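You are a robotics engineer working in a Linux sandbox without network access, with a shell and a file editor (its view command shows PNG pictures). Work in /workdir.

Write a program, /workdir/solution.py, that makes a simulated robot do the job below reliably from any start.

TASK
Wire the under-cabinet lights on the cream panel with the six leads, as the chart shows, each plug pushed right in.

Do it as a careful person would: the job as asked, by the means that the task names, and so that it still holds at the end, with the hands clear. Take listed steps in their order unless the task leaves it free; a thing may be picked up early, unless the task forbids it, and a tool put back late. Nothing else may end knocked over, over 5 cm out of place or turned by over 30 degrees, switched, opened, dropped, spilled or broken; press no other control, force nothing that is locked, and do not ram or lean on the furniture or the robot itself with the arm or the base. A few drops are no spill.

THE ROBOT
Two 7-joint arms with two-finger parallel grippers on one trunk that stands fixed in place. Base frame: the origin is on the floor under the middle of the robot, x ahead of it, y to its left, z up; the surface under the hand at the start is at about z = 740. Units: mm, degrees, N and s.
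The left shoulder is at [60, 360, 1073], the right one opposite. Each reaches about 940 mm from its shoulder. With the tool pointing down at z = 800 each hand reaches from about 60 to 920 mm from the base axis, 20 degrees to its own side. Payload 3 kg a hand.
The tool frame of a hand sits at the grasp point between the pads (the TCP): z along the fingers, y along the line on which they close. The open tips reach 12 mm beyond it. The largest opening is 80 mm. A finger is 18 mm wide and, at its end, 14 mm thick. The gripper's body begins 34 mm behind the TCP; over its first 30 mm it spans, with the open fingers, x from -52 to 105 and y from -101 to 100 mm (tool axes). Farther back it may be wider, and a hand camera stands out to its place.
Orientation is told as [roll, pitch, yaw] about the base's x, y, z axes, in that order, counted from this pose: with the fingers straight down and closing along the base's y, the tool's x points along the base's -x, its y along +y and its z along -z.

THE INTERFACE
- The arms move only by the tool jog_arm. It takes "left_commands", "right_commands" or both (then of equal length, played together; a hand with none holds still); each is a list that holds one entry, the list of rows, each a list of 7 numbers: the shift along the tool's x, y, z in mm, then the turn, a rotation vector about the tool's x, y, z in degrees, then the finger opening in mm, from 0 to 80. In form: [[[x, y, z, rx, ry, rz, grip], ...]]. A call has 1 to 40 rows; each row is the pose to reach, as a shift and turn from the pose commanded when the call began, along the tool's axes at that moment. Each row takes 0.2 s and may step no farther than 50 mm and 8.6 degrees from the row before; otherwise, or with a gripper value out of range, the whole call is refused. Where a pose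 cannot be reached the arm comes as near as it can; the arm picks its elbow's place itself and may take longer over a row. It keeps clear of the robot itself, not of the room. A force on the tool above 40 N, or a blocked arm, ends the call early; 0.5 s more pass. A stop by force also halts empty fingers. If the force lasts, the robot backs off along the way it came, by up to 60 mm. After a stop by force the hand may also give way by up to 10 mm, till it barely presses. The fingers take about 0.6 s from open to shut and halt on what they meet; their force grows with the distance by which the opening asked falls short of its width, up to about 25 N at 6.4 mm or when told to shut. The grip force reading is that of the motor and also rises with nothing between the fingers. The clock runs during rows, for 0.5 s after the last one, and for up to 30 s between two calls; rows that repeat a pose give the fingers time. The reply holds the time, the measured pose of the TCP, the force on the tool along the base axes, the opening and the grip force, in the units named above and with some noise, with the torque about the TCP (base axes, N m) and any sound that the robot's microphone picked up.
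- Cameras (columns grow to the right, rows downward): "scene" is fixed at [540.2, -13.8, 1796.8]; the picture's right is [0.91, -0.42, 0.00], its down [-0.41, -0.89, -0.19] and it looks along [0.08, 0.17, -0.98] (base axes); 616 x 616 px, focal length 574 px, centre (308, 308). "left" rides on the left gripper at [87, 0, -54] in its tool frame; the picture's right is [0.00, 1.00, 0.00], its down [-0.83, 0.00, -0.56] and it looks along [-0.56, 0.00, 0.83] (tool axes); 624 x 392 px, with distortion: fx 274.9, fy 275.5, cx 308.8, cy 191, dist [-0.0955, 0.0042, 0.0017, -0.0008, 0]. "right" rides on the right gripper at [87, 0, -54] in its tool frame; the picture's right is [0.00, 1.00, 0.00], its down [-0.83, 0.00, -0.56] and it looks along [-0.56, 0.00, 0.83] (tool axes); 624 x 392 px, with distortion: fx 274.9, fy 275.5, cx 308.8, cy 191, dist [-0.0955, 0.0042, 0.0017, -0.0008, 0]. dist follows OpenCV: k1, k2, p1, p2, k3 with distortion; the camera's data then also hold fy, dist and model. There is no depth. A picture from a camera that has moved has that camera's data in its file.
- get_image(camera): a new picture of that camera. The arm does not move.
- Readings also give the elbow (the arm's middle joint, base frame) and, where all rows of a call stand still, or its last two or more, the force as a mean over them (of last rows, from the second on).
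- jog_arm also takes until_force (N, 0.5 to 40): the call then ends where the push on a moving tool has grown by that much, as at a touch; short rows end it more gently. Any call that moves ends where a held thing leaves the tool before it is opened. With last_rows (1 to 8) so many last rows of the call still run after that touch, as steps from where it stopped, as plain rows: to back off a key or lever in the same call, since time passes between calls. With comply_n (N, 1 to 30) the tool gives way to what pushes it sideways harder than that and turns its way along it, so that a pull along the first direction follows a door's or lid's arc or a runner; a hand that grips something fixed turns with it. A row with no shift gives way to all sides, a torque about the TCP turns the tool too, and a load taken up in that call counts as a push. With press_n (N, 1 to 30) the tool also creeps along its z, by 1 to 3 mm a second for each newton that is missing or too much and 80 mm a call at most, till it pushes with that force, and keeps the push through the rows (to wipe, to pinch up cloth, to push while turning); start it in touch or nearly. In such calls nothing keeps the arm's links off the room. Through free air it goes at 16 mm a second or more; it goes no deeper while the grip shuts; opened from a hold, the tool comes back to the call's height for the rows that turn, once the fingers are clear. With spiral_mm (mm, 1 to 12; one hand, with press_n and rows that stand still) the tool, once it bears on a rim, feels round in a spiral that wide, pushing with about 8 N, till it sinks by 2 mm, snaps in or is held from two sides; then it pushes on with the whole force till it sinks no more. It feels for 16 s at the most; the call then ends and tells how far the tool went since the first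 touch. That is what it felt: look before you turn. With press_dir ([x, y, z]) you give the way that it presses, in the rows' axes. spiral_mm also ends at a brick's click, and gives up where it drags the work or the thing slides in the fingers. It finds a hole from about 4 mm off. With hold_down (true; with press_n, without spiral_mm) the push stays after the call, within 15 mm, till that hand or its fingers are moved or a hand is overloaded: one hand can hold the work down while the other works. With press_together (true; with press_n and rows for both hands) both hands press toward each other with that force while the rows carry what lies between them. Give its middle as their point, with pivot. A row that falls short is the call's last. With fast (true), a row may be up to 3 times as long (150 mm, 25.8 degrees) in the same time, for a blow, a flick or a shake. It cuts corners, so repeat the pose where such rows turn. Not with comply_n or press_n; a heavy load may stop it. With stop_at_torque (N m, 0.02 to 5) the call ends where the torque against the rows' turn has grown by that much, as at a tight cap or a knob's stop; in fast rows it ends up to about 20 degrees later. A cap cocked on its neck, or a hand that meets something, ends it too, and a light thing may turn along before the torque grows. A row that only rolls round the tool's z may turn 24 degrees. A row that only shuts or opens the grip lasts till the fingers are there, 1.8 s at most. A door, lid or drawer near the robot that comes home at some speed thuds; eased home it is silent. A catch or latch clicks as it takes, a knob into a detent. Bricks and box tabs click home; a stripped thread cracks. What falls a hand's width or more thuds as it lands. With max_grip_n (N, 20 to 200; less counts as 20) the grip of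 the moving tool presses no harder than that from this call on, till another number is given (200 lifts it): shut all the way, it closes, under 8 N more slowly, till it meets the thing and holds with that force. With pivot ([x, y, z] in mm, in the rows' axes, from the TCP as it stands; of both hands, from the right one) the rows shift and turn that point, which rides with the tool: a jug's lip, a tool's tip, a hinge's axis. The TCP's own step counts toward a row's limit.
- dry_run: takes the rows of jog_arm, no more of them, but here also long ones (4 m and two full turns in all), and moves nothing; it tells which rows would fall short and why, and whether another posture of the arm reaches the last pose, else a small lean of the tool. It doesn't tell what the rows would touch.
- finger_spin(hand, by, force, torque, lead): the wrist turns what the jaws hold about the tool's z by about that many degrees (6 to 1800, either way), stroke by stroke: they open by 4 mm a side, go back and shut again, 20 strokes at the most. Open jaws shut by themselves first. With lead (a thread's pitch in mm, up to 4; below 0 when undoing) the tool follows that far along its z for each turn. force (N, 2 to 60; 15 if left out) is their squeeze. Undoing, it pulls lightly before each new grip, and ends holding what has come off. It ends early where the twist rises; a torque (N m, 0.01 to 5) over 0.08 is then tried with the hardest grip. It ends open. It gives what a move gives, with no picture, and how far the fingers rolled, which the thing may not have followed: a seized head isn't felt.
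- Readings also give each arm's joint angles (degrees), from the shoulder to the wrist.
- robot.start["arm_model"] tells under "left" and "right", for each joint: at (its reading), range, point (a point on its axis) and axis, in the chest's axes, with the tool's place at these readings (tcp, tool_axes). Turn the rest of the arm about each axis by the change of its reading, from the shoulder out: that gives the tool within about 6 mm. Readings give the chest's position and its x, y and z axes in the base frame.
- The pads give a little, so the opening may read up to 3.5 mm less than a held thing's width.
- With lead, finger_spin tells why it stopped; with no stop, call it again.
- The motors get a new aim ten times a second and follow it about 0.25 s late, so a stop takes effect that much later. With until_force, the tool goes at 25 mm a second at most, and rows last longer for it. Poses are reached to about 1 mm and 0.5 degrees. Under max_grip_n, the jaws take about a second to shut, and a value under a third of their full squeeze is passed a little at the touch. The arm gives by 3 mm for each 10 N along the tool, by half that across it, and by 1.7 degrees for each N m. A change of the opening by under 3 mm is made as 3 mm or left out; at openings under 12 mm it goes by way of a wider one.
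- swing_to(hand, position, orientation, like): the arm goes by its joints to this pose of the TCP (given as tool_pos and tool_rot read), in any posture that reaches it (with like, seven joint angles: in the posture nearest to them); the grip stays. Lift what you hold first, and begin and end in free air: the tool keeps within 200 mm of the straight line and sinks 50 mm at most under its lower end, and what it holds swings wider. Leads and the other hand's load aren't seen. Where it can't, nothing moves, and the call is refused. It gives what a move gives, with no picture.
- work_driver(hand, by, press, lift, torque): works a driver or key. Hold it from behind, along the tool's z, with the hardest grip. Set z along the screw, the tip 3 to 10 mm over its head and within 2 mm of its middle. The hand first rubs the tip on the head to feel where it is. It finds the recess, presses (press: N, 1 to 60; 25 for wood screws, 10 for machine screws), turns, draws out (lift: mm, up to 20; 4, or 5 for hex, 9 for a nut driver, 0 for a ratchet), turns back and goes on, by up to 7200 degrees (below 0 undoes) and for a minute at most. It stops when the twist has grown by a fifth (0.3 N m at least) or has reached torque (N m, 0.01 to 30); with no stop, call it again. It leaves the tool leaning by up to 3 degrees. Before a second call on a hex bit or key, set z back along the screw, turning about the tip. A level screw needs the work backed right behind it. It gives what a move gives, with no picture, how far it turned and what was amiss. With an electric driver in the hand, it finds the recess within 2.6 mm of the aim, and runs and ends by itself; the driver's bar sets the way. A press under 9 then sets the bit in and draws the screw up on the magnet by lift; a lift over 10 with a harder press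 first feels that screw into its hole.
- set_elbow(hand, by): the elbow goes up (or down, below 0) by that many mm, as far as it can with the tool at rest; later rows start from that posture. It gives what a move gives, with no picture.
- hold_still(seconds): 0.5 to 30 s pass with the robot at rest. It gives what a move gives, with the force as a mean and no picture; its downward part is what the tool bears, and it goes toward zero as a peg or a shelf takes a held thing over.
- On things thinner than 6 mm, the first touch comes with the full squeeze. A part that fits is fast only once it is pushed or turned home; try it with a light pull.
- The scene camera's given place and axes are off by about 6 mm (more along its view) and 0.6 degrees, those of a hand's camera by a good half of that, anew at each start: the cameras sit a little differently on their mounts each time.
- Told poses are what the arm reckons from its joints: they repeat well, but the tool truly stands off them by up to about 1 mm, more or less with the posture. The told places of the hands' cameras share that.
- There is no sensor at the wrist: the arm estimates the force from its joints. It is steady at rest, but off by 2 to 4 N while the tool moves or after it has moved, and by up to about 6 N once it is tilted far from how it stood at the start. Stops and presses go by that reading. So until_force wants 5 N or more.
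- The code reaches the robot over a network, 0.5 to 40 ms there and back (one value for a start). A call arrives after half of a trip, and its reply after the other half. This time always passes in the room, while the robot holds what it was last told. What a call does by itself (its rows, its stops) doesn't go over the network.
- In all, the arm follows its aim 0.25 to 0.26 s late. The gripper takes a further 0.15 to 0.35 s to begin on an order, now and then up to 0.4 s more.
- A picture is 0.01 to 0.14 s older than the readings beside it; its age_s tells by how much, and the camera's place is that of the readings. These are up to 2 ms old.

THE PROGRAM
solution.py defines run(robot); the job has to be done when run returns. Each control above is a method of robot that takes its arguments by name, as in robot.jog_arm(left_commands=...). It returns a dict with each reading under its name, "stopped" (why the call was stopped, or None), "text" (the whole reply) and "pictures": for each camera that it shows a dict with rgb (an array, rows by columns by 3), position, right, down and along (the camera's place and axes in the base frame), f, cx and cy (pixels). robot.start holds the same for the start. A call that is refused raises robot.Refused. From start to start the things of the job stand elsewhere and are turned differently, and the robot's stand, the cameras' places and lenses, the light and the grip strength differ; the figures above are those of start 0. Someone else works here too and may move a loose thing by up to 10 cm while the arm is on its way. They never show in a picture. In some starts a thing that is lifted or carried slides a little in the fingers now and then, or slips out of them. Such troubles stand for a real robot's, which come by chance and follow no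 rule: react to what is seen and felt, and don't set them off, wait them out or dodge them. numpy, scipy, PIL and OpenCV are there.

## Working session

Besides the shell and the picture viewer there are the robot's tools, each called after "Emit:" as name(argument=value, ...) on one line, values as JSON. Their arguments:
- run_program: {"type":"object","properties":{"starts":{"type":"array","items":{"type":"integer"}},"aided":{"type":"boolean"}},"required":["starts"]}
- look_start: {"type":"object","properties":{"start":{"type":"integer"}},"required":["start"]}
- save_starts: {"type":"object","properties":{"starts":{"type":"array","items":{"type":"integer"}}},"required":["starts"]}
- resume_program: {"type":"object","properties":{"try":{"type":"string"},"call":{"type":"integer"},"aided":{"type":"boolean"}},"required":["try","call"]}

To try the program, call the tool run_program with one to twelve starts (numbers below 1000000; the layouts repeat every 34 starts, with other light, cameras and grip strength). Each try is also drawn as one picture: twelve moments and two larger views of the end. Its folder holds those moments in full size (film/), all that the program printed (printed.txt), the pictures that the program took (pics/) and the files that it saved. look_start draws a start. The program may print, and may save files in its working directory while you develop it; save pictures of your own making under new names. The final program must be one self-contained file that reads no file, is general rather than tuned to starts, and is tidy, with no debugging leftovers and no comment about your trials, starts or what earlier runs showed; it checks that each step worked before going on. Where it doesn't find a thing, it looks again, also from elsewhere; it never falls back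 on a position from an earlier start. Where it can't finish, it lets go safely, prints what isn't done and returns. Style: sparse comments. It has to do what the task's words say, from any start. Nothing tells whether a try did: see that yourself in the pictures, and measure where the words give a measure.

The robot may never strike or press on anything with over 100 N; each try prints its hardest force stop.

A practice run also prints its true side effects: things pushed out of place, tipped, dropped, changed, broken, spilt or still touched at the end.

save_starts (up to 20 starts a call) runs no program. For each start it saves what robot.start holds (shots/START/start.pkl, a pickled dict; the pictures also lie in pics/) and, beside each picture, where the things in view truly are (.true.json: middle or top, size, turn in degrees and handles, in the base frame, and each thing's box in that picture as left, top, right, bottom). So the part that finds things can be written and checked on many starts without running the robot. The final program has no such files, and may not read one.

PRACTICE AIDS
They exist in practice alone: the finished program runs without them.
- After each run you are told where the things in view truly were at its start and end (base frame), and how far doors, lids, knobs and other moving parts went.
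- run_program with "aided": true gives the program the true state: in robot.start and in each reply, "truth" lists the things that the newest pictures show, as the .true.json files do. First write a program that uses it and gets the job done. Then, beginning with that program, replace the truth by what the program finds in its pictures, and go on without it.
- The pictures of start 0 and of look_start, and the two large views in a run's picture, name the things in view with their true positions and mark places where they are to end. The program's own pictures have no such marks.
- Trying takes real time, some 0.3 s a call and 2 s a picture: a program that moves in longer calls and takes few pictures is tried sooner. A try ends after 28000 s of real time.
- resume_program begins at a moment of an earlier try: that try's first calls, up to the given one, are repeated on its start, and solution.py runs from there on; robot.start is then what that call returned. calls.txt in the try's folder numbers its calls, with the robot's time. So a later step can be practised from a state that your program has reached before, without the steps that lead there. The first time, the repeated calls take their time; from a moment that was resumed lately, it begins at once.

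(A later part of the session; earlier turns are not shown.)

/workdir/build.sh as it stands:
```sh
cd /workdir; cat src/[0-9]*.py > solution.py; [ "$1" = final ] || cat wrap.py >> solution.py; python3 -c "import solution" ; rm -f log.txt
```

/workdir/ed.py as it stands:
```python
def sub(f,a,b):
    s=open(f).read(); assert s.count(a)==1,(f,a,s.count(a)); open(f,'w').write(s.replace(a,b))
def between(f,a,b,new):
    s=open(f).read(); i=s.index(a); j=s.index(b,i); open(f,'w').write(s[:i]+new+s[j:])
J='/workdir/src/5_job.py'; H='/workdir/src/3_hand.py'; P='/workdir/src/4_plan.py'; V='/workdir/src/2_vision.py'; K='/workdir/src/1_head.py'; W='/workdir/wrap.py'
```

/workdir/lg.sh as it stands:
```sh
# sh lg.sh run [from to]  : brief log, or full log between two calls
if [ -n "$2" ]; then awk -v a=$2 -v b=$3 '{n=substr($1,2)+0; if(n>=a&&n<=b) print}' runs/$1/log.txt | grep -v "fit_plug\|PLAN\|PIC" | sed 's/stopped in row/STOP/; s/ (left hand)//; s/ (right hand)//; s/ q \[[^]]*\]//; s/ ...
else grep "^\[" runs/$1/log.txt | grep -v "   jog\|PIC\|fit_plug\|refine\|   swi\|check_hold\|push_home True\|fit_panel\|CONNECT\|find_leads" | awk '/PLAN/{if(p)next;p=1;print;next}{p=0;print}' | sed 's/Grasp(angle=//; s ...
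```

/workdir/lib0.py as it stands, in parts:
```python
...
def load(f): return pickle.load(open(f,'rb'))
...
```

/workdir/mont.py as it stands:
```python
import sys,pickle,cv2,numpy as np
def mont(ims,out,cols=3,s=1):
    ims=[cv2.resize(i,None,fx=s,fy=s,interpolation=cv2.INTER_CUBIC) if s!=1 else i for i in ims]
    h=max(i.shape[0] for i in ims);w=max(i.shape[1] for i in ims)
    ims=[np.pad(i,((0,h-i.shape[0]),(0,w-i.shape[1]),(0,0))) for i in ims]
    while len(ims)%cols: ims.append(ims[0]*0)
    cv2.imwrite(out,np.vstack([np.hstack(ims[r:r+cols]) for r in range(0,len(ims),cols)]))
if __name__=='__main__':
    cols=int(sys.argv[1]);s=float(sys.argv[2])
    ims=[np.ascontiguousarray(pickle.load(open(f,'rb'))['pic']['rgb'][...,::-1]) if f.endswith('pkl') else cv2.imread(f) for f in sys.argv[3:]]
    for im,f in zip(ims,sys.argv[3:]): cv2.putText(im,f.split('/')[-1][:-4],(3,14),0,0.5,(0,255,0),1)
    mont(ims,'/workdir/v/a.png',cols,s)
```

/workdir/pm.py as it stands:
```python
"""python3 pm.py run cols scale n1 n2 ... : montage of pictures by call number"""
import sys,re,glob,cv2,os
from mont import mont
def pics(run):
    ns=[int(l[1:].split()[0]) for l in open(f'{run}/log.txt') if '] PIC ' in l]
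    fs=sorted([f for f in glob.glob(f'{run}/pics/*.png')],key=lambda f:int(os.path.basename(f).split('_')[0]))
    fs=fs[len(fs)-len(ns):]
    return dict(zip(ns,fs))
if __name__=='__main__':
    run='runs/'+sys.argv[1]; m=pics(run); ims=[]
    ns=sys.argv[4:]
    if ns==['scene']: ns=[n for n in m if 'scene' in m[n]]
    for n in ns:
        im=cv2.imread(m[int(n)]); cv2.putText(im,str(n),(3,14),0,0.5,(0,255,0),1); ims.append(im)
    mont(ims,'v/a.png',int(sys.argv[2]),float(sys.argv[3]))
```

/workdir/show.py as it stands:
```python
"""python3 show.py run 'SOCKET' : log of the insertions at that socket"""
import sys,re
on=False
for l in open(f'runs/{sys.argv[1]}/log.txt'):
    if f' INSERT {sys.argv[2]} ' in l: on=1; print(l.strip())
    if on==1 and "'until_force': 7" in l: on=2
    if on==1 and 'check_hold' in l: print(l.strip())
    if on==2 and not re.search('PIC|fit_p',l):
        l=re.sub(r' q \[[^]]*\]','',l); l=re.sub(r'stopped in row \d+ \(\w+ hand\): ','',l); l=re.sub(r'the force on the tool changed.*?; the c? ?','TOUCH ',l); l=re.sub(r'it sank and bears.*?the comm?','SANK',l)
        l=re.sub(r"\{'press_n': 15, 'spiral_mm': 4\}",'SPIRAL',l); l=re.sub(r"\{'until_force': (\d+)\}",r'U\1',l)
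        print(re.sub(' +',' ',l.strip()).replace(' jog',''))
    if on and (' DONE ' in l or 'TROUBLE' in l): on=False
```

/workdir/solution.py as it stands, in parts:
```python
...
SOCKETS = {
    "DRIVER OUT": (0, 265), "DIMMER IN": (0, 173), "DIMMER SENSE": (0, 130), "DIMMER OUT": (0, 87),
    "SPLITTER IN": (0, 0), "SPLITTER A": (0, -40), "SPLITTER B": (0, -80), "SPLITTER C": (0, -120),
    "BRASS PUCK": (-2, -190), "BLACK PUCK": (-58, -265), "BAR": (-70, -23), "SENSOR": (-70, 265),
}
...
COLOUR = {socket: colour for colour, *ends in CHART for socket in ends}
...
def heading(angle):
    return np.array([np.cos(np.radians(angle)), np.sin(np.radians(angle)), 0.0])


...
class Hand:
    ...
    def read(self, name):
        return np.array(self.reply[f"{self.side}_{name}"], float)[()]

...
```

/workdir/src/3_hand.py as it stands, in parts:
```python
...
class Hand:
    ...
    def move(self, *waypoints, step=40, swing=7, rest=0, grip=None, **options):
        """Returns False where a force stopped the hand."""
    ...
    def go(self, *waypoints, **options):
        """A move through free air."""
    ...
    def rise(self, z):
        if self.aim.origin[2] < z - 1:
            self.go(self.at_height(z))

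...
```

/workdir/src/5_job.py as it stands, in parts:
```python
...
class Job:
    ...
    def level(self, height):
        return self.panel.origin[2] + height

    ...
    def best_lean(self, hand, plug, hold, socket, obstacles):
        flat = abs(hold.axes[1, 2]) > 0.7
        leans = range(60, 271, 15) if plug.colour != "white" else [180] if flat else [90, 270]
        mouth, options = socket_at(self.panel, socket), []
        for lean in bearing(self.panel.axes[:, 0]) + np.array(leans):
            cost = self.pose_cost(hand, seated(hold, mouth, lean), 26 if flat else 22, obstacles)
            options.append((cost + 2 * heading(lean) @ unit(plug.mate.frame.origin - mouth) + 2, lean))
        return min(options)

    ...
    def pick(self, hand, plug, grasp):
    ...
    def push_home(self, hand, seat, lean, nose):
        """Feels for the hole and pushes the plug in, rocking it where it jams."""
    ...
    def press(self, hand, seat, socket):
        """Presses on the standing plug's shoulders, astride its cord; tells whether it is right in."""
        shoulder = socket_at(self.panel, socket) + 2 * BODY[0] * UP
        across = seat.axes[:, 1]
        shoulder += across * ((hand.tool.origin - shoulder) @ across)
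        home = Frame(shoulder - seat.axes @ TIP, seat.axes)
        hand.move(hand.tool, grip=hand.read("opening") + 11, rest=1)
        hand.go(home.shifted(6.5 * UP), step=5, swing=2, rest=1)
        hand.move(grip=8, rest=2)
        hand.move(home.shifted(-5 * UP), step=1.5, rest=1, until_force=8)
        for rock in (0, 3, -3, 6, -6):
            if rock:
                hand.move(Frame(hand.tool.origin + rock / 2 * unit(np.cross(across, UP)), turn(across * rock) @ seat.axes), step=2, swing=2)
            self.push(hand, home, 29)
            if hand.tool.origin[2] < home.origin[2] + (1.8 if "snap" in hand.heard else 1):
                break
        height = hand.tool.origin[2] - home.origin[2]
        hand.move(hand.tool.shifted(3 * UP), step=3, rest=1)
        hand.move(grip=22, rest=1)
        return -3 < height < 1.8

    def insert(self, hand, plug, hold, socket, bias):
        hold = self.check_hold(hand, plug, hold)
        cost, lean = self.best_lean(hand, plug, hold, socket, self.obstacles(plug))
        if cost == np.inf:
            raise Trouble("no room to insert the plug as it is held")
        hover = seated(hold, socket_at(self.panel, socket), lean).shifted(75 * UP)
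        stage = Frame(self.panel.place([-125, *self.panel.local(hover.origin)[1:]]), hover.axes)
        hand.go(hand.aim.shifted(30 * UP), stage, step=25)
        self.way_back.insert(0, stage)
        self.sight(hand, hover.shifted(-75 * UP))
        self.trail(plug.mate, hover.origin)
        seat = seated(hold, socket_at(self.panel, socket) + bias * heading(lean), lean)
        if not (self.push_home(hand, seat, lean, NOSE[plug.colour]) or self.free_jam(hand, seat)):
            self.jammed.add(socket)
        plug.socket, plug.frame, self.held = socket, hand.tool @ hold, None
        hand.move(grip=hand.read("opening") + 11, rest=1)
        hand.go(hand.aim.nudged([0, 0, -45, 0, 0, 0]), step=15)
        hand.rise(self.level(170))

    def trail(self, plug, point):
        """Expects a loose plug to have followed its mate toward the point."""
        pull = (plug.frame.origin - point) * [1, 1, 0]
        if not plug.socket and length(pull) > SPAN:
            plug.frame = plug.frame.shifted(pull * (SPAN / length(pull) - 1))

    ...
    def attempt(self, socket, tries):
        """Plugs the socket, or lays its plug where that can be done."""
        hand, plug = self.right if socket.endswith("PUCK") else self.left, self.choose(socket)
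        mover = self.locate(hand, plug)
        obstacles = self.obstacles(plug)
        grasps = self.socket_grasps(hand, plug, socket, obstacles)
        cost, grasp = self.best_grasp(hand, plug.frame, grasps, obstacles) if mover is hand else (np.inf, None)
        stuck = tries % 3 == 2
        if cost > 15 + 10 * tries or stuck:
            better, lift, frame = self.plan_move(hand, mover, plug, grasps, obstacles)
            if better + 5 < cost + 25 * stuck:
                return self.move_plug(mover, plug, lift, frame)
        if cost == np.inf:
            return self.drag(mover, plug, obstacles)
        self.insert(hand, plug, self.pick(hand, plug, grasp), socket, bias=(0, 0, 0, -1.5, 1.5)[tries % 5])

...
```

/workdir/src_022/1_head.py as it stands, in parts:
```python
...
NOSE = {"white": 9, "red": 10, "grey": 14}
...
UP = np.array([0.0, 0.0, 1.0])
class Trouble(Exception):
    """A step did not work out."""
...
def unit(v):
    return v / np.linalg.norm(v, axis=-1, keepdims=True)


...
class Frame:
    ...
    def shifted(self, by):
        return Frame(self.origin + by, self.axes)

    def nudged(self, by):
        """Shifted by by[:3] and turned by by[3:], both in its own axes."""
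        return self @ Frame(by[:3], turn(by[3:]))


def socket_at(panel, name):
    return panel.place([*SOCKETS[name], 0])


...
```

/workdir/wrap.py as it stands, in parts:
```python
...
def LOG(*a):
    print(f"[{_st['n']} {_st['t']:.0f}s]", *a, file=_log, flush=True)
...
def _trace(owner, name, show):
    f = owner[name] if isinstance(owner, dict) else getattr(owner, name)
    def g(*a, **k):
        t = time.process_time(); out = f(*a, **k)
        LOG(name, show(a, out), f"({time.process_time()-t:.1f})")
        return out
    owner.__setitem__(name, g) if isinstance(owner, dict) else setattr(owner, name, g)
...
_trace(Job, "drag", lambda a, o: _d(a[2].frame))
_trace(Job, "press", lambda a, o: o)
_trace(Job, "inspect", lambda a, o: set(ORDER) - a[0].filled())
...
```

```bash
cd /workdir && for r in 027_start20 028_start15 029_start2 030_start1; do echo $r; W=130 sh lg.sh $r 0 40 | sed "s/{'until_force': 8}/U8/; s/ jog//"; done; python3 - <<'E'
import cv2,glob
from mont import mont
ims=[]
for r in '027_start20 028_start15 029_start2 030_start1'.split():
    fs=sorted(f for f in glob.glob(f'runs/{r}/pics/*.png') if 'scene' not in f)[-3:]
    ims+=[cv2.resize(cv2.imread(f)[130:340,190:430],None,fx=1.5,fy=1.5) for f in fs]
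mont(ims,'v/a.png',3,1.0)
E
```

```text
027_start20
[2 0s] [([814.0, 56.0, 791.0], 2), ([812.0, -56.0, 798.0], 15)]
[3 211s] r 2 [812.2, -71.5, 804.1] [-0.3, -45.5, 92.1] F [-2.5, 3.5, 2.5] o 22.0 
[4 212s] r 7 [811.2, -57.4, 822.7] [0.2, -44.6, 89.8] F [-3.1, 2.9, 1.4] o 22.0 
[5 214s] r 3 [811.0, -57.4, 822.9] [0.1, -44.6, 89.9] F [-2.7, 1.8, 1.8] o 10.8 
[7 214s] [([814.0, 56.0, 791.0], 2), ([812.0, -59.0, 797.0], 16)]
[8 216s] r 6 U8 [812.2, -58.1, 821.7] [0.1, -44.5, 89.9] F [-2.3, 2.4, 2.1] o 11.2 STOP 6: the force on the to
[9 217s] r 4 [812.5, -58.2, 821.6] [0.1, -44.7, 89.9] F [-4.3, 2.3, 9.1] o 11.2 
[10 218s] r 4 [813.0, -58.6, 821.2] [-0.1, -44.8, 90.0] F [-3.5, 1.6, 13.4] o 11.2 
[11 219s] r 4 [814.2, -59.5, 818.9] [-0.2, -44.7, 90.0] F [-3.8, -1.3, 16.7] o 11.2 
[12 221s] r 4 [814.8, -58.9, 818.7] [-0.3, -44.8, 90.2] F [-5.5, -0.2, 22.6] o 11.5 
[13 222s] r 3 [814.8, -58.8, 818.5] [-0.5, -44.9, 90.2] F [-4.8, 0.9, 26.0] o 11.5 
[14 223s] r 3 [812.4, -57.4, 810.9] [0.2, -44.8, 89.9] F [-9.5, 0.6, 19.1] o 11.5 
[15 225s] r 6 [812.8, -57.2, 811.0] [0.4, -44.7, 89.8] F [-4.3, 1.4, 1.3] o 11.5 
[16 226s] r 2 [813.6, -58.0, 814.7] [0.1, -44.7, 89.9] F [-1.8, 2.8, 1.8] o 22.4 
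[16 226s] press False (0.1)
[18 226s] [([814.0, 56.0, 791.0], 2), ([813.0, -59.0, 795.0], 16)]
028_start15
[2 0s] [([815.0, 55.0, 791.0], 1), ([815.0, -55.0, 798.0], 13)]
[3 246s] r 2 [815.2, -68.1, 805.4] [1.9, -48.3, 88.1] F [2.2, -2.0, -1.3] o 22.3 
[4 248s] r 6 [815.0, -56.7, 825.7] [0.0, -44.8, 89.7] F [2.0, -2.4, -0.7] o 22.3 
[5 249s] r 3 [814.9, -56.8, 825.5] [0.0, -44.8, 89.7] F [2.0, -2.6, -0.6] o 11.0 
[7 249s] [([815.0, 55.0, 791.0], 1), ([814.0, -57.0, 798.0], 17)]
[8 251s] r 9 U8 [815.4, -57.2, 825.2] [0.0, -44.8, 89.7] F [1.6, -3.8, -0.6] o 11.0 STOP 6: the force on the t
[9 252s] r 4 [815.9, -57.5, 825.0] [0.0, -44.9, 89.7] F [-1.2, -4.9, 6.1] o 11.0 
[10 253s] r 4 [817.2, -59.1, 824.1] [-0.4, -44.9, 89.8] F [1.0, -5.2, 10.6] o 11.0 
[11 255s] r 4 [818.5, -60.8, 822.8] [-0.7, -44.9, 89.9] F [1.1, -5.9, 12.8] o 11.3 
[12 256s] r 4 [818.3, -61.4, 820.0] [-0.7, -44.9, 89.9] F [1.2, -7.8, 15.8] o 11.9 
[13 257s] r 4 [818.4, -61.8, 818.0] [-0.5, -44.8, 90.1] F [-0.5, -7.3, 20.3] o 12.2 
[14 259s] r 4 [819.5, -62.0, 816.9] [-0.6, -44.8, 90.1] F [-1.8, -9.2, 24.7] o 12.5 
[15 261s] r 3 [814.9, -58.7, 803.5] [0.4, -44.9, 89.5] F [-4.9, -5.2, 6.8] o 11.9 
[16 262s] r 4 [814.9, -58.7, 806.6] [0.4, -44.9, 89.5] F [1.6, -1.7, -0.9] o 11.9 
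[17 263s] r 2 [814.9, -58.7, 806.7] [0.4, -44.9, 89.5] F [1.4, -1.6, -0.7] o 22.0 
[17 263s] press False (0.1)
[19 263s] [([816.0, 56.0, 791.0], 1), ([815.0, -58.0, 797.0], 21)]
029_start2
[2 0s] [([814.0, 55.0, 791.0], 1), ([810.0, -55.0, 799.0], 18)]
[3 182s] r 2 [810.9, -72.4, 803.2] [-1.7, -50.3, 93.7] F [-0.4, 1.5, -0.4] o 22.0 
[4 184s] r 7 [805.8, -55.9, 821.2] [1.2, -49.9, 89.5] F [-1.4, -0.5, -1.0] o 22.0 
[5 186s] r 3 [805.8, -55.9, 821.2] [1.2, -49.9, 89.5] F [-1.2, -0.5, -1.0] o 8.4 
[7 186s] [([814.0, 55.0, 791.0], 1), ([807.0, -60.0, 796.0], 24)]
[8 188s] r 7 U8 [810.3, -59.8, 815.8] [0.5, -50.2, 89.5] F [-1.2, -0.7, 0.6] o 8.4 
[9 189s] r 4 [810.7, -60.4, 811.6] [0.6, -50.2, 89.5] F [-2.1, -0.8, 2.5] o 8.4 
[10 190s] r 3 [810.7, -60.2, 815.2] [0.5, -50.2, 89.5] F [-2.5, -0.5, 5.7] o 8.4 
[11 192s] r 2 [810.5, -60.0, 814.3] [1.2, -50.0, 89.0] F [-1.8, 0.5, 1.0] o 22.0 
[11 192s] press False (0.1)
[13 192s] [([814.0, 55.0, 791.0], 1), ([811.0, -64.0, 793.0], 33)]
030_start1
[2 0s] [([817.0, 97.0, 797.0], 20), ([817.0, 53.0, 791.0], 1), ([815.0, -57.0, 791.0], 2)]
[3 353s] l 2 [818.0, 113.3, 804.3] [0.0, -36.7, -93.0] F [-2.1, -0.3, -0.1] o 22.2 
[4 355s] l 7 [817.0, 92.2, 821.4] [0.0, -36.0, -90.7] F [-1.2, 0.7, -1.8] o 22.2 
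[5 356s] l 3 [817.1, 92.1, 821.4] [0.0, -36.0, -90.7] F [-0.7, 0.7, -1.8] o 11.3 
[7 356s] [([817.0, 97.0, 797.0], 16), ([817.0, 53.0, 791.0], 1), ([815.0, -57.0, 791.0], 2)]
[8 358s] l 6 U8 [818.0, 93.1, 820.6] [0.2, -35.9, -90.3] F [-0.3, 0.7, -0.5] o 11.3 STOP 5: the force on the t
[9 359s] l 4 [817.9, 93.0, 820.6] [0.2, -35.9, -90.3] F [-2.2, 1.9, 6.4] o 11.3 
[10 361s] l 4 [818.5, 93.5, 820.2] [0.3, -36.0, -90.3] F [-3.5, 2.5, 12.5] o 11.4 
[11 362s] l 4 [818.4, 94.5, 817.6] [0.2, -36.0, -90.3] F [-4.9, 3.8, 15.6] o 11.4 
[12 364s] l 4 [818.5, 94.9, 814.3] [0.2, -36.3, -90.1] F [-4.9, 4.7, 17.1] o 11.6 
[13 365s] l 4 [818.1, 95.2, 809.5] [0.0, -36.3, -90.0] F [-7.3, 6.1, 15.9] o 11.6 
[14 367s] l 6 [817.7, 95.1, 809.6] [0.0, -36.2, -89.6] F [0.5, 1.1, 0.8] o 11.6 
[15 368s] l 2 [817.5, 95.1, 812.6] [0.0, -36.2, -89.6] F [-1.5, 0.4, -0.6] o 21.6 
[15 368s] press False (0.1)
[17 368s] [([817.0, 101.0, 794.0], 26), ([817.0, 53.0, 791.0], 1), ([815.0, -57.0, 791.0], 2)]
```

View /workdir/v/a.png

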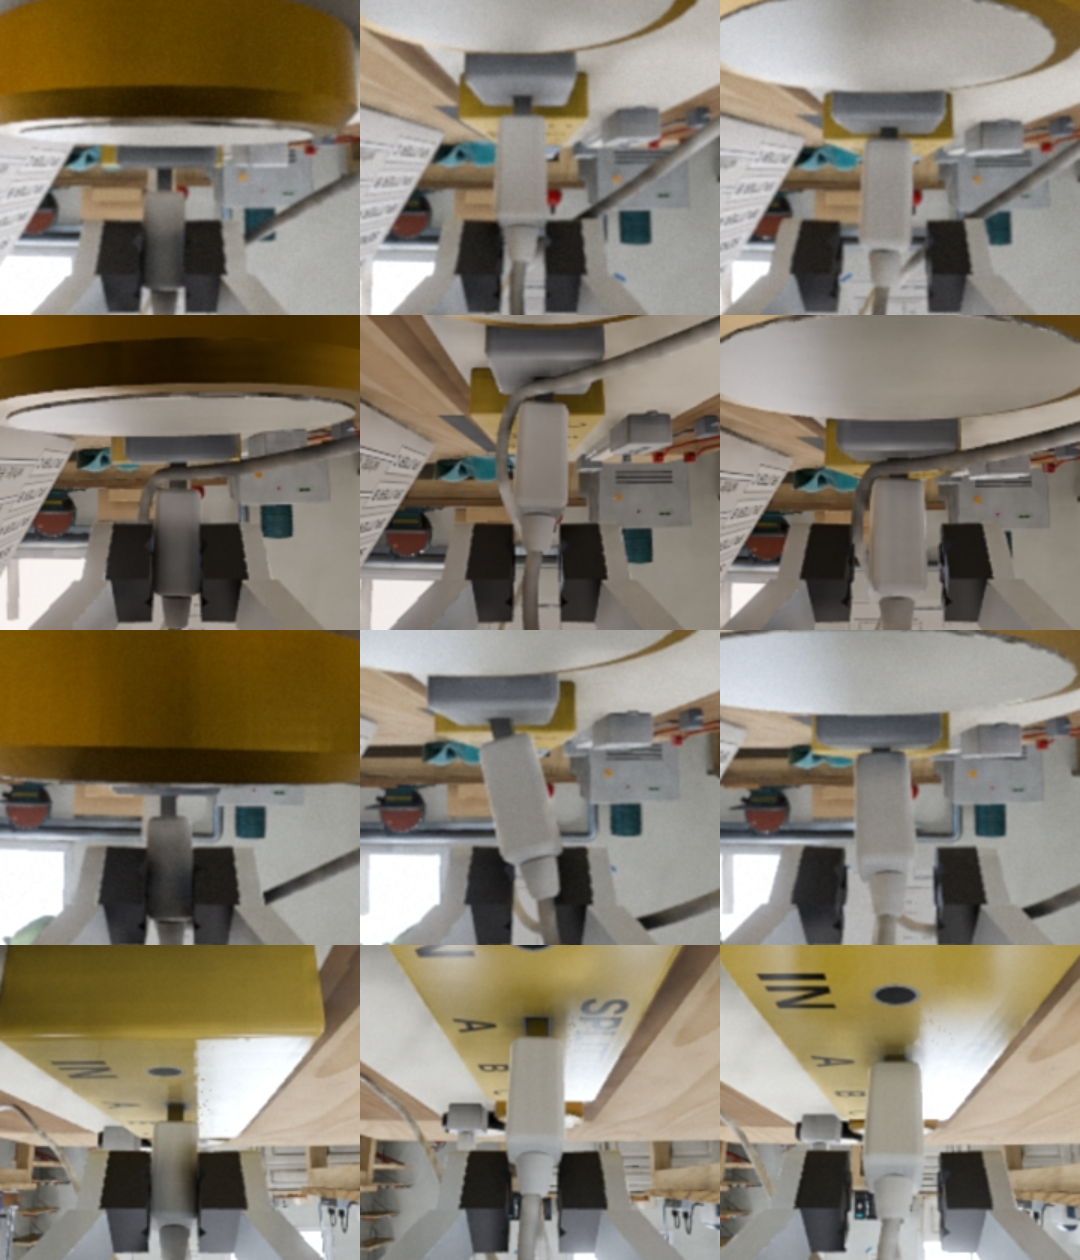

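```bash
cd /workdir && cat > aim.py <<'E'
"""true aim error at first touch (lean, side), and what followed"""
import pickle,glob,re,sys,numpy as np,collections
from solution import SOCKETS,COLOUR,heading
rows=[]
for d in sorted(sum([glob.glob(f'runs/{p}*') for p in sys.argv[1:]],[])):
    try: ev=pickle.load(open(d+'/ev.pkl','rb'))
    except Exception: continue
    pics={e[1]:e for e in ev if e[0]=='pic' and e[4]}
    L=open(d+'/log.txt').read().split('\n'); st=0; done=[]
    for l in L:
        if not l.startswith('['): continue
        n=int(l[1:].split()[0])
        if ' INSERT ' in l: m=re.search(r'INSERT (.*) lean (\d+)',l); name,lean=m[1],float(m[2]); st=1; spiral=None; pushes=0
        if st==1 and 'check_hold' in l: ang=float(re.search(r'ang (\S+)',l)[1])
        if st==1 and 'fit_panel' in l: npic=n; est=np.array([float(x) for x in re.search(r'fit_panel \[(.*?)\]',l)[1].split()])
        if st==1 and "'until_force': 7" in l:
            pos=np.array(eval(re.search(r'\} (\[.*?\])',l)[1])); side='left' if ' jog l' in l else 'right'; st=2; flat=float(re.search(r' o (\S+)',l)[1])>13; t0=float(l.split()[1][:-2])
        elif st==2 and 'spiral' in l: spiral=np.array(eval(l[l.rindex('['):])); dur=float(l.split()[1][:-2])-t0
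        elif st==2 and '   jog' in l: pushes+=1
        if st==2 and 'push_home' in l:
            ok='True' in l; st=0
            e=pics.get(npic)
            if not e: continue
            tool=np.array(e[3][side+'_tool_pos']); plugs=np.array([t['centre'] for t in e[4] if 'plug' in t['name']]); tilts=[t['tilt'] for t in e[4] if 'plug' in t['name']]
            k=np.linalg.norm(plugs-tool,axis=1).argmin()
            if np.linalg.norm(plugs[k]-tool)<25:
                seated=[(p[:2]-SOCKETS[s]) for s in done for p in plugs if abs(p[2]-790)<3 and np.linalg.norm(p[:2]-SOCKETS[s]-est[:2])<8]
                if seated:
                    org=np.mean(seated,0); err=np.r_[plugs[k][:2]+pos[:2]-tool[:2]-org-SOCKETS[name],0]
                    pe=np.r_[est[:2]-org,0]; u,v=heading(lean),heading(lean+90)
                    rows.append((name,side,lean,flat,err@u,err@v,pe@u,pe@v,tilts[k],None if spiral is None else (spiral@u,spiral@v,-spiral[2],dur),pushes,ok,ang,d))
            if ok: done.append(name)
pickle.dump(rows,open('aim.pkl','wb'))
g=collections.defaultdict(list)
for r in rows: g[(r[0],round(r[2]/45)*45)].append(r)
for k,v in g.items():
    a=np.array([r[4:9] for r in v]); print(str(k).ljust(22),len(v),'err',a[:,:2].mean(0).round(1),a[:,:2].std(0).round(1),'panel',a[:,2:4].mean(0).round(1),a[:,2:4].std(0).round(1),'tilt',a[:,4].mean().round(1),'pushes',np.mean([r[10] for r in v]).round(1))
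for col in ('white','red','grey'):
    print(col)
    for lo,hi in ((-9,-1.5),(-1.5,-.75),(-.75,0),(0,.75),(.75,1.5),(1.5,9)):
        v=[r for r in rows if COLOUR[r[0]]==col and lo<=r[4]<hi and not (r[3] and col=='white')]
        if v: print('  ',lo,hi,len(v),'pushes',np.mean([r[10] for r in v]).round(1),'long',sum(r[10]>9 for r in v),'fail',sum(not r[11] for r in v),'drift',np.mean([r[9][0] if r[9] else 0 for r in v]).round(1),'dur',np.mean([r[9][3] if r[9] else 0 for r in v]).round(1))
E
sh build.sh final; python3 aim.py 022_ 025_
```

```text
('BRASS PUCK', 270)    26 err [-0.4 -0.2] [1.3 1.3] panel [0.5 0.6] [1.  1.3] tilt 1.2 pushes 6.1
('SPLITTER A', 90)     22 err [ 0.1 -0.1] [1.3 0.3] panel [ 0.  -0.3] [0.9 0.7] tilt 1.3 pushes 6.0
('SPLITTER A', 180)    1 err [-3.5  2.4] [0. 0.] panel [-0.6 -1.1] [0. 0.] tilt 2.0 pushes 6.0
('BAR', 90)            21 err [ 0.7 -0.1] [1.2 0.7] panel [ 0.1 -0.1] [1.  0.7] tilt 1.8 pushes 4.0
('SPLITTER IN', 180)   18 err [-0.4  0.2] [1.  0.6] panel [-0.1 -0.2] [0.7 0.9] tilt 1.7 pushes 5.3
('DIMMER OUT', 180)    10 err [-1.2 -0.2] [0.9 0.3] panel [-0.  -0.3] [0.6 0.8] tilt 2.7 pushes 4.9
('DRIVER OUT', 135)    20 err [-0.2 -0.7] [0.7 0.7] panel [0.4 0.4] [0.6 1. ] tilt 1.4 pushes 4.3
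('DIMMER IN', 180)     21 err [-0.  -0.1] [1.  0.6] panel [ 0.4 -0.3] [0.7 0.8] tilt 1.8 pushes 5.0
('SENSOR', 90)         19 err [ 0.3 -0.4] [1.2 0.7] panel [0.4 0.5] [1.3 1.2] tilt 1.1 pushes 4.5
('DIMMER SENSE', 180)  20 err [-0.1 -0. ] [0.6 0.4] panel [ 0.3 -0.2] [0.8 0.7] tilt 1.0 pushes 5.0
('DIMMER OUT', 135)    6 err [-1.6 -0.5] [0.7 0.5] panel [ 0.5 -0.8] [0.3 0.9] tilt 4.8 pushes 6.7
('SPLITTER IN', 135)   3 err [-0.   0.1] [0.6 0.6] panel [ 0.6 -0.6] [0.6 1.2] tilt 1.7 pushes 13.3
('DIMMER OUT', 90)     5 err [-3.1 -0.4] [1.9 0.4] panel [-0.2  0.9] [0.4 0.8] tilt 11.0 pushes 10.4
('DRIVER OUT', 90)     1 err [-0.3 -0.4] [0. 0.] panel [-0.3  1.7] [0. 0.] tilt 1.0 pushes 4.0
('BRASS PUCK', 180)    1 err [0.6 0. ] [0. 0.] panel [2.8 1.6] [0. 0.] tilt 1.0 pushes 5.0
('SENSOR', 135)        1 err [-0.5 -1.2] [0. 0.] panel [2.2 0.1] [0. 0.] tilt 1.0 pushes 5.0
white
   -9 -1.5 5 pushes 7.2 long 2 fail 2 drift 4.3 dur 9.8
   -1.5 -0.75 10 pushes 5.2 long 1 fail 1 drift 2.0 dur 8.4
   -0.75 0 20 pushes 5.2 long 1 fail 0 drift 0.9 dur 6.8
   0 0.75 13 pushes 4.2 long 0 fail 0 drift 0.4 dur 5.3
   0.75 1.5 11 pushes 8.3 long 2 fail 1 drift 0.0 dur 7.7
   1.5 9 10 pushes 3.9 long 0 fail 0 drift -1.2 dur 8.2
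red
   -9 -1.5 14 pushes 7.5 long 2 fail 0 drift 1.2 dur 9.9
   -1.5 -0.75 19 pushes 4.8 long 0 fail 0 drift 0.8 dur 8.6
   -0.75 0 24 pushes 6.0 long 2 fail 1 drift 1.0 dur 9.7
   0 0.75 19 pushes 4.4 long 0 fail 0 drift 0.3 dur 10.6
   0.75 1.5 6 pushes 5.7 long 1 fail 0 drift 0.4 dur 9.5
   1.5 9 2 pushes 6.5 long 0 fail 0 drift 1.2 dur 15.0
grey
   -1.5 -0.75 6 pushes 5.2 long 0 fail 0 drift 0.4 dur 11.3
   -0.75 0 18 pushes 4.7 long 0 fail 0 drift 0.9 dur 7.9
   0 0.75 10 pushes 4.9 long 0 fail 0 drift 0.8 dur 7.2
   0.75 1.5 2 pushes 4.0 long 0 fail 0 drift 0.3 dur 6.0
   1.5 9 4 pushes 4.5 long 0 fail 0 drift -1.7 dur 5.0
```

```bash
cd /workdir && python3 - <<'E'
import pickle,numpy as np
rows=pickle.load(open('aim.pkl','rb'))
for r in rows:
    if r[8]>3 or r[10]>9 or not r[11]: print(r[13][5:],r[0],r[2],'flat' if r[3] else 'up','ang',r[12],'err %.1f %.1f'%r[4:6],'tilt',r[8],None if r[9] is None else np.round(r[9],1),r[10],r[11])
E
for s in 025_start20 025_start1 025_start19; do grep -A14 "CONNECT DIMMER OUT" runs/$s/log.txt >/dev/null; awk '/CONNECT DIMMER OUT/{p=1} /DONE DIMMER OUT/{p=0} p' runs/$s/log.txt | grep "locate\|PLAN\|plan_move\|check_hold\|INSERT\|TROUBLE" | cut -c1-150; done
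```

```text
022_start1 SPLITTER A 90.0 up ang 36.3 err -2.9 -0.1 tilt 0 [ 8.4 -0.7  6.5 17. ] 15 False
022_start10 DRIVER OUT 120.0 up ang 41.1 err -0.1 0.7 tilt 5 [-0.9 -1.   4.6 10. ] 5 True
022_start11 SPLITTER IN 180.0 up ang 45.1 err 2.7 -0.0 tilt 5 [ 2.9 -0.6  6.9 18. ] 8 True
022_start11 DIMMER IN 180.0 up ang 50.2 err 1.7 -0.6 tilt 5 [-0.4  3.2  6.  12. ] 5 True
022_start12 SPLITTER A 90.0 up ang 36.3 err 0.9 -0.6 tilt 4 [-2.3  0.1  6.8  6. ] 12 True
022_start12 SPLITTER IN 180.0 up ang 45.0 err -1.4 1.4 tilt 4 [ 1.3  2.   5.1 13. ] 6 True
022_start12 DIMMER IN 180.0 up ang 50.1 err -0.2 -0.6 tilt 2 [ 4.5  1.   3.2 17. ] 11 True
022_start12 SENSOR 105.0 up ang 41.0 err -0.7 -0.6 tilt 6 [ 0.9 -0.1  9.2  3. ] 5 True
022_start2 BRASS PUCK 270.0 up ang 50.2 err -2.4 0.2 tilt 1 [ 4.4 -2.4  5.3 17. ] 11 False
022_start2 SPLITTER IN 135.0 up ang 41.1 err 0.8 -0.1 tilt 0 [ 3.   1.6  2.2 17. ] 10 True
022_start3 DIMMER OUT 90.0 up ang 37.5 err -2.3 -0.1 tilt 8 [0.4 2.  2.  6. ] 7 True
025_start1 SPLITTER IN 135.0 up ang 41.0 err -0.6 0.9 tilt 3 [ 6.3 -2.5  6.2 17. ] 24 False
025_start1 DIMMER OUT 165.0 flat ang 49.5 err -1.7 -0.5 tilt 4 [-0.3  0.4  4.  12. ] 6 True
025_start1 DIMMER IN 180.0 up ang 49.9 err -1.0 -0.3 tilt 4 [-0.   1.2  2.2  9. ] 5 True
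025_start15 BRASS PUCK 270.0 up ang 45.1 err 0.8 1.3 tilt 1 [ 2.5  1.   5.4 16. ] 40 False
025_start15 SPLITTER A 90.0 up ang 36.2 err -0.5 0.3 tilt 1 [ 3.7  2.3  3.1 17. ] 21 True
025_start16 DIMMER OUT 150.0 flat ang 44.9 err -1.1 -0.4 tilt 7 [ 0.2  1.5  4.1 10. ] 8 True
025_start17 SPLITTER IN 180.0 up ang 45.1 err -1.4 -0.6 tilt 4 [ 0.1 -3.5  1.9 17. ] 5 True
025_start17 DIMMER OUT 150.0 flat ang 44.7 err -1.7 -1.6 tilt 7 [ 0.6  3.   2.8 10. ] 8 True
025_start18 DIMMER OUT 90.0 flat ang 40.8 err -2.4 -1.2 tilt 13 [ 0.4  2.8  5.5 12. ] 6 True
025_start19 DIMMER OUT 165.0 up ang 49.7 err -1.8 -0.2 tilt 4 [-0.2 -1.1  2.   9. ] 5 True
025_start20 BRASS PUCK 270.0 up ang 44.9 err -1.4 -0.2 tilt 2 [ 4.7  1.6  4.2 17. ] 11 False
025_start20 SPLITTER A 90.0 up ang 36.2 err 1.8 -0.5 tilt 4 [-2.3 -0.8  8.7  7. ] 3 True
025_start20 DIMMER OUT 90.0 flat ang 37.9 err -5.5 -0.4 tilt 16 [0.3 1.9 0.3 5. ] 27 True
025_start20 DIMMER IN 180.0 up ang 50.0 err -2.0 -0.5 tilt 4 [ 1.   2.1  2.7 10. ] 5 True
025_start21 SPLITTER IN 180.0 up ang 44.9 err -1.8 -0.1 tilt 4 [ 3.2  3.6  4.5 17. ] 5 True
025_start21 DIMMER OUT 90.0 flat ang 37.9 err -5.0 -0.3 tilt 15 [ 3.7  0.2  1.9 13. ] 6 True
025_start21 DRIVER OUT 120.0 up ang 41.1 err -1.3 -0.4 tilt 4 [1.3 0.4 7.4 3. ] 3 True
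025_start5 DIMMER OUT 150.0 flat ang 44.8 err -3.0 -0.1 tilt 7 [0.4 1.3 1.3 8. ] 13 True
025_start7 DIMMER OUT 165.0 flat ang 48.9 err -0.9 -0.5 tilt 4 [-0.7 -0.4  5.2  4. ] 5 True
[339 546s] locate left [629.  136.8 755.7] yaw 168.0 el -12.0 roll 93.6 (0.4)
[339 546s] PLAN 9.8 Grasp(angle=38, back=21, skew=0, flip=False) seat [0.9]
[345 554s] INSERT DIMMER OUT lean 90 0.0
[346 554s] check_hold [-4.4 -0.  13.5] ang 37.9 -> [-4.5 -0.  -0.3] (0.1)
[321 511s] locate left [633.  146.5 752. ] yaw 176.8 el 0.0 roll 90.0 (0.5)
[321 511s] PLAN 13.5 Grasp(angle=50, back=21, skew=12, flip=False) seat [0.9]
[327 520s] INSERT DIMMER OUT lean 165 2.1
[328 520s] check_hold [-0.8 -0.  12.8] ang 49.5 -> [ 1.9 -0.  -0.6] (0.1)
[318 479s] locate left [644.6 194.5 756.5] yaw -179.5 el -2.2 roll -0.9 (0.6)
[318 479s] PLAN 8.2 Grasp(angle=50, back=21, skew=-12, flip=False) seat [1.0]
[324 487s] INSERT DIMMER OUT lean 165 2.1
[325 487s] check_hold [-1.5 -0.  14. ] ang 49.7 -> [ 0.   0.3 -0. ] (0.1)
```

```bash
cd /workdir && python3 - <<'E'
from ed import *
between(J,"        seat = seated(hold, socket_at(self.panel, socket) + bias","    def trail(",'''        seat = seated(hold, socket_at(self.panel, socket) + bias * heading(lean), lean)
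        if not self.push_home(hand, seat, lean, NOSE[plug.colour]):
            hand.move(hand.aim.shifted(2 * UP), rest=1)
            if hand.move(hand.aim.shifted(20 * UP), step=1.5, until_force=7):
                raise Trouble("the plug did not go in")
        plug.socket, plug.frame, self.held = socket, hand.tool @ hold, None
        if not self.press(hand, seat, socket):
            self.jammed.add(socket)
        hand.go(hand.aim.nudged([0, 0, -35, 0, 0, 0]), step=15)
        hand.rise(self.level(170))

''')
sub(J,"        self.insert(hand, plug, self.pick(hand, plug, grasp), socket, bias=(0, 0, 0, -1.5, 1.5)[tries % 5])",
"""        # A miss toward the lean puts the load under the pads, where it does not cock the plug.
        self.insert(hand, plug, self.pick(hand, plug, grasp), socket, bias=(1.2, 1.2, 2.2, 0)[tries % 4])""")
sub(J,'''            options.append((cost + 2 * heading(lean) @ unit(plug.mate.frame.origin - mouth) + 2, lean))''',
'''            to_mate = heading(lean) @ unit(plug.mate.frame.origin - mouth)
            options.append((cost + 2 * to_mate + 2 + 8 * flat * to_mate ** 2, lean))''')
sub(J,'''        return -3 < height < 1.8
''','''        return -3 < height < 1.8
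''')
sub(W,'_trace(Job, "press", lambda a, o: o)','''_pu = Job.push
def _push(s, hand, seat, limit, until_snap=False):
    o = _pu(s, hand, seat, limit, until_snap)
    if not until_snap: LOG("HEIGHT", hand.tool.origin - seat.origin, hand.read("contact_force"), hand.read("opening"), hand.heard)
    return o
Job.push = _push
_trace(Job, "press", lambda a, o: o)''')
E
sh build.sh; cat > exp1.py <<'E'
E
for s in 15 20 1; do sh lg.sh 025_start$s | grep -v "locate\|PLAN\|press\|inspect" | cut -c1-110 | tr '\n' ';' | sed 's/lean\/side\/z [^;]*;/;/g; s/Grasp//g' | cut -c1-1500; echo; echo; done
```

```text
[36 62s] plan_move 37.1 [676.4 64.5 753.5] yaw 90.0 90, back=15, skew=0 (0.2);[52 84s] plan_move 36.8 [676.4 64.5 753.5] yaw 90.0 90, back=15, skew=0 (0.2);[58 94s] INSERT SPLITTER C lean 90 10.1;[84 139s] DONE SPLITTER C ;[94 152s] INSERT SPLITTER B lean 90 2.2;[111 180s] DONE SPLITTER B ;[118 190s] plan_move 18.7 [ 616.1 -106.3 754.1] yaw -154.0 90, back=15, skew=0 (0.4);[139 217s] INSERT BRASS PUCK lean 270 0.5;[188 294s] push_home False off [ 3.5 -7.8 -4.6] (0.3);[190 298s] TROUBLE the plug did not go in;[202 316s] plan_move 18.1 [ 616.1 -106.3 753.7] yaw -154.0 90, back=15, skew=0 (0.4);[224 342s] INSERT BRASS PUCK lean 270 1.2;[239 365s] DONE BRASS PUCK ;[245 372s] plan_move 17.4 [ 637.1 -166.5 753.7] yaw -148.0 90, back=15, skew=0 (0.3);[261 392s] plan_move 11.6 [ 637.1 -166.5 753.7] yaw -148.0 90, back=15, skew=0 (0.3);[277 411s] plan_move 11.6 [ 637.1 -166.5 753.7] yaw -148.0 90, back=15, skew=0 (0.3);[293 429s] plan_move 11.6 [ 637.1 -166.5 753.7] yaw -148.0 90, back=15, skew=0 (0.3);[309 448s] plan_move 11.6 [ 637.1 -166.5 753.7] yaw -148.0 90, back=15, skew=0 (0.3);[325 466s] plan_move 11.5 [ 637.1 -166.5 753.7] yaw -148.0 90, back=15, skew=0 (0.3);[352 498s] INSERT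 BLACK PUCK lean 270 10.4;[375 542s] push_home False off [ 0.7 0.1 -7.1] (0.1);[386 555s] free_jam False (0.1);[389 559s] DONE BLACK PUCK ;[396 569s] plan_move 27.6 [588.9 63. 753.5] yaw 87.0 90, back=15, skew=0 (0.2);[402 579s] INSERT SPLITTER A lean 90 9.1;[435 639s] DONE SPLITTER A ;[442 650s] plan_m


[36 60s] plan_move 35.8 [676.5 65.1 753.4] yaw 90.0 90, back=15, skew=0 (0.2);[42 70s] INSERT SPLITTER C lean 91 10.3;[58 105s] DONE SPLITTER C ;[68 119s] INSERT SPLITTER B lean 90 2.0;[83 142s] DONE SPLITTER B ;[90 153s] plan_move 18.1 [ 614.4 -106.2 754.8] yaw -154.0 90, back=15, skew=0 (0.5);[111 180s] INSERT BRASS PUCK lean 270 0.0;[131 223s] push_home False off [ 3.6 -8.6 -7.9] (0.2);[133 227s] TROUBLE the plug did not go in;[145 244s] plan_move 10.6 [ 632.3 -126. 752.6] yaw -148.0 el 0.0 roll 90.0 90, back=15, skew=0 (0.3);[166 271s] INSERT BRASS PUCK lean 180 2.0;[183 309s] DONE BRASS PUCK ;[194 319s] plan_move 16.2 [ 632.2 -164.8 754.6] yaw -148.0 90, back=15, skew=0 (0.3);[215 347s] INSERT BLACK PUCK lean 270 0.1;[232 378s] DONE BLACK PUCK ;[239 388s] plan_move 26.2 [572.5 65.1 753.4] yaw 90.0 90, back=15, skew=0 (0.2);[245 398s] INSERT SPLITTER A lean 90 7.1;[260 423s] DONE SPLITTER A ;[264 426s] plan_move 7.7 [577.7 4.6 753. ] yaw -172.0 90, back=15, skew=0 (0.4);[286 458s] INSERT BAR lean 90 1.6;[304 490s] DONE BAR ;[310 498s] plan_move 19.4 [620.1 502.6 753. ] yaw 90.0 90, back=15, skew=0 (0.9);[316 510s] INSERT SPLITTER IN lean 180 13.0;[335 542s] DONE SPLITTER IN ;[345 554s] INSERT DIMMER OUT lean 90 0.0;[384 610s] DONE DIMMER OUT ;[394 628s] INSERT DRIVER OUT lean 120 1.6;[411 658s] DONE DRIVER OUT ;[421 671s] INSERT DIMMER IN lean 180 2.2;[438 704s] DONE DIMMER IN ;[454 722s] plan_move 2.3 [608.7 493.2 753.8] yaw 102.0 90, back=15, skew=0 (0.8);[476 758s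] INS


[36 62s] plan_move 37.2 [675.7 63.9 753.9] yaw 90.0 90, back=15, skew=0 (0.2);[42 72s] INSERT SPLITTER C lean 90 12.0;[58 100s] DONE SPLITTER C ;[68 115s] INSERT SPLITTER B lean 90 2.5;[83 143s] DONE SPLITTER B ;[90 154s] plan_move 18.9 [ 615.4 -104.3 755.1] yaw -154.0 90, back=15, skew=0 (0.5);[111 182s] INSERT BRASS PUCK lean 270 0.6;[126 204s] DONE BRASS PUCK ;[132 211s] plan_move 16.2 [ 625.7 -153.6 755.1] yaw -151.0 90, back=15, skew=0 (0.3);[153 242s] INSERT BLACK PUCK lean 270 0.1;[169 268s] DONE BLACK PUCK ;[176 279s] plan_move 26.1 [570.7 64.3 753.9] yaw 90.0 90, back=15, skew=0 (0.3);[182 289s] INSERT SPLITTER A lean 90 2.9;[199 323s] DONE SPLITTER A ;[203 328s] plan_move 7.7 [576.2 5.9 753.7] yaw -172.0 90, back=15, skew=0 (0.5);[225 359s] INSERT BAR lean 90 1.6;[241 388s] DONE BAR ;[247 396s] plan_move 16.3 [624.5 500.1 753.7] yaw 90.0 90, back=15, skew=0 (0.8);[269 432s] INSERT SPLITTER IN lean 135 12.5;[302 489s] push_home False off [-1.9 8.3 -7. ] (0.2);[314 503s] free_jam True (0.1);[317 507s] DONE SPLITTER IN ;[327 520s] INSERT DIMMER OUT lean 165 2.1;[345 556s] DONE DIMMER OUT ;[355 571s] INSERT DRIVER OUT lean 120 1.6;[371 609s] DONE DRIVER OUT ;[381 622s] INSERT DIMMER IN lean 180 2.0;[398 654s] DONE DIMMER IN ;[404 663s] plan_move 2.7 [596. 486.1 753.6] yaw 105.0 90, back=15, skew=0 (1.0);[426 698s] INSERT SENSOR lean 105 0.3;[445 738s] DONE SENSOR ;[449 743s] plan_move inf None None (1.4);[455 755s] INSERT DIMMER SENSE lean 180 7.6;[472 789s] DONE DIMMER
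```

```bash
cd /workdir && awk '/CONNECT BLACK/{p=1} /INSERT BLACK/{p=0} p' runs/025_start15/log.txt | grep "locate\|PLAN" | cut -c1-130; awk '/CONNECT SPLITTER C/{p=1} /INSERT SPLITTER C/{p=0} p' runs/025_start15/log.txt | grep "locate\|PLAN" | cut -c1-130;  python3 show.py 025_start1 "SPLITTER IN" | tail -18 | head -8; python3 pm.py 025_start15 2 0.8 $(awk '/CONNECT BLACK/{p=1} /INSERT BLACK/{p=0} p' runs/025_start15/log.txt | grep PIC | sed -n '2p;5p' | sed 's/^\[\([0-9]*\) .*/\1/')
```

```text
[245 372s] locate right [ 690.9 -208.8  753.7] yaw -121.4 el 0.0 roll -0.0 (0.4)
[245 372s] PLAN inf None seat [0.4]
[261 392s] locate right [ 646.5 -163.   753.7] yaw -153.7 el 0.0 roll -0.0 (0.5)
[261 392s] PLAN inf None seat [0.4]
[277 411s] locate right [ 647.3 -162.1  753.7] yaw -153.8 el 0.0 roll -0.0 (0.4)
[277 411s] PLAN inf None seat [0.4]
[293 429s] locate right [ 647.2 -162.6  753.7] yaw -153.5 el 0.0 roll -0.0 (0.5)
[293 429s] PLAN inf None seat [0.4]
[309 448s] locate right [ 648.6 -165.4  753.7] yaw -156.7 el 0.0 roll -0.0 (0.4)
[309 448s] PLAN inf None seat [0.4]
[325 466s] locate right [ 645.7 -163.   756. ] yaw -153.7 el -0.8 roll 0.0 (0.5)
[325 466s] PLAN 24.4 Grasp(angle=45, back=24, skew=12, flip=False) seat [0.4]
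[346 489s] locate right [ 646.1 -163.9  755.9] yaw -154.0 el -1.4 roll 0.6 (1.1)
[346 489s] PLAN 16.3 Grasp(angle=45, back=21, skew=0, flip=False) seat [0.4]
[36 62s] locate left [673.3  79.2 753.5] yaw 89.8 el 0.0 roll -0.0 (0.4)
[36 62s] PLAN 46.1 Grasp(angle=36, back=24, skew=0, flip=False) seat [13.3]
[52 84s] locate left [676.2  66.9 753.5] yaw 100.1 el 0.0 roll -0.0 (0.4)
[52 84s] PLAN 41.5 Grasp(angle=36, back=24, skew=-12, flip=False) seat [13.3]
[302 489s] push_home False off [-1.9 8.3 -7. ] (0.2)
[303 490s] l 2 [803.6, 151.4, 796.4] [1.6, -42.2, -46.2] F [-9.0, -8.3, 4.5] o 11.6
[304 491s] l 14 U7 [803.6, 151.3, 796.6] [1.5, -41.9, -46.1] F [-1.0, -1.9, -0.7] o 11.4 TOUCH
[305 492s] l 2 [803.5, 151.4, 794.5] [1.4, -41.9, -46.1] F [-1.4, -1.6, -0.3] o 22.4
[306 494s] l 6 U8 [805.5, 143.2, 803.8] [0.6, -40.6, -45.7] F [-1.7, 0.3, -2.3] o 22.4
[307 495s] l 2 [807.0, 145.3, 805.8] [1.1, -40.7, -45.8] F [0.7, 0.5, -1.5] o 11.4
[308 496s] l 4 [806.9, 145.2, 805.8] [1.2, -40.8, -45.8] F [-3.4, 1.9, 6.5] o 11.4
[309 498s] l 4 [807.0, 145.4, 805.7] [1.4, -41.0, -45.9] F [-5.6, 2.4, 13.2] o 11.4
```

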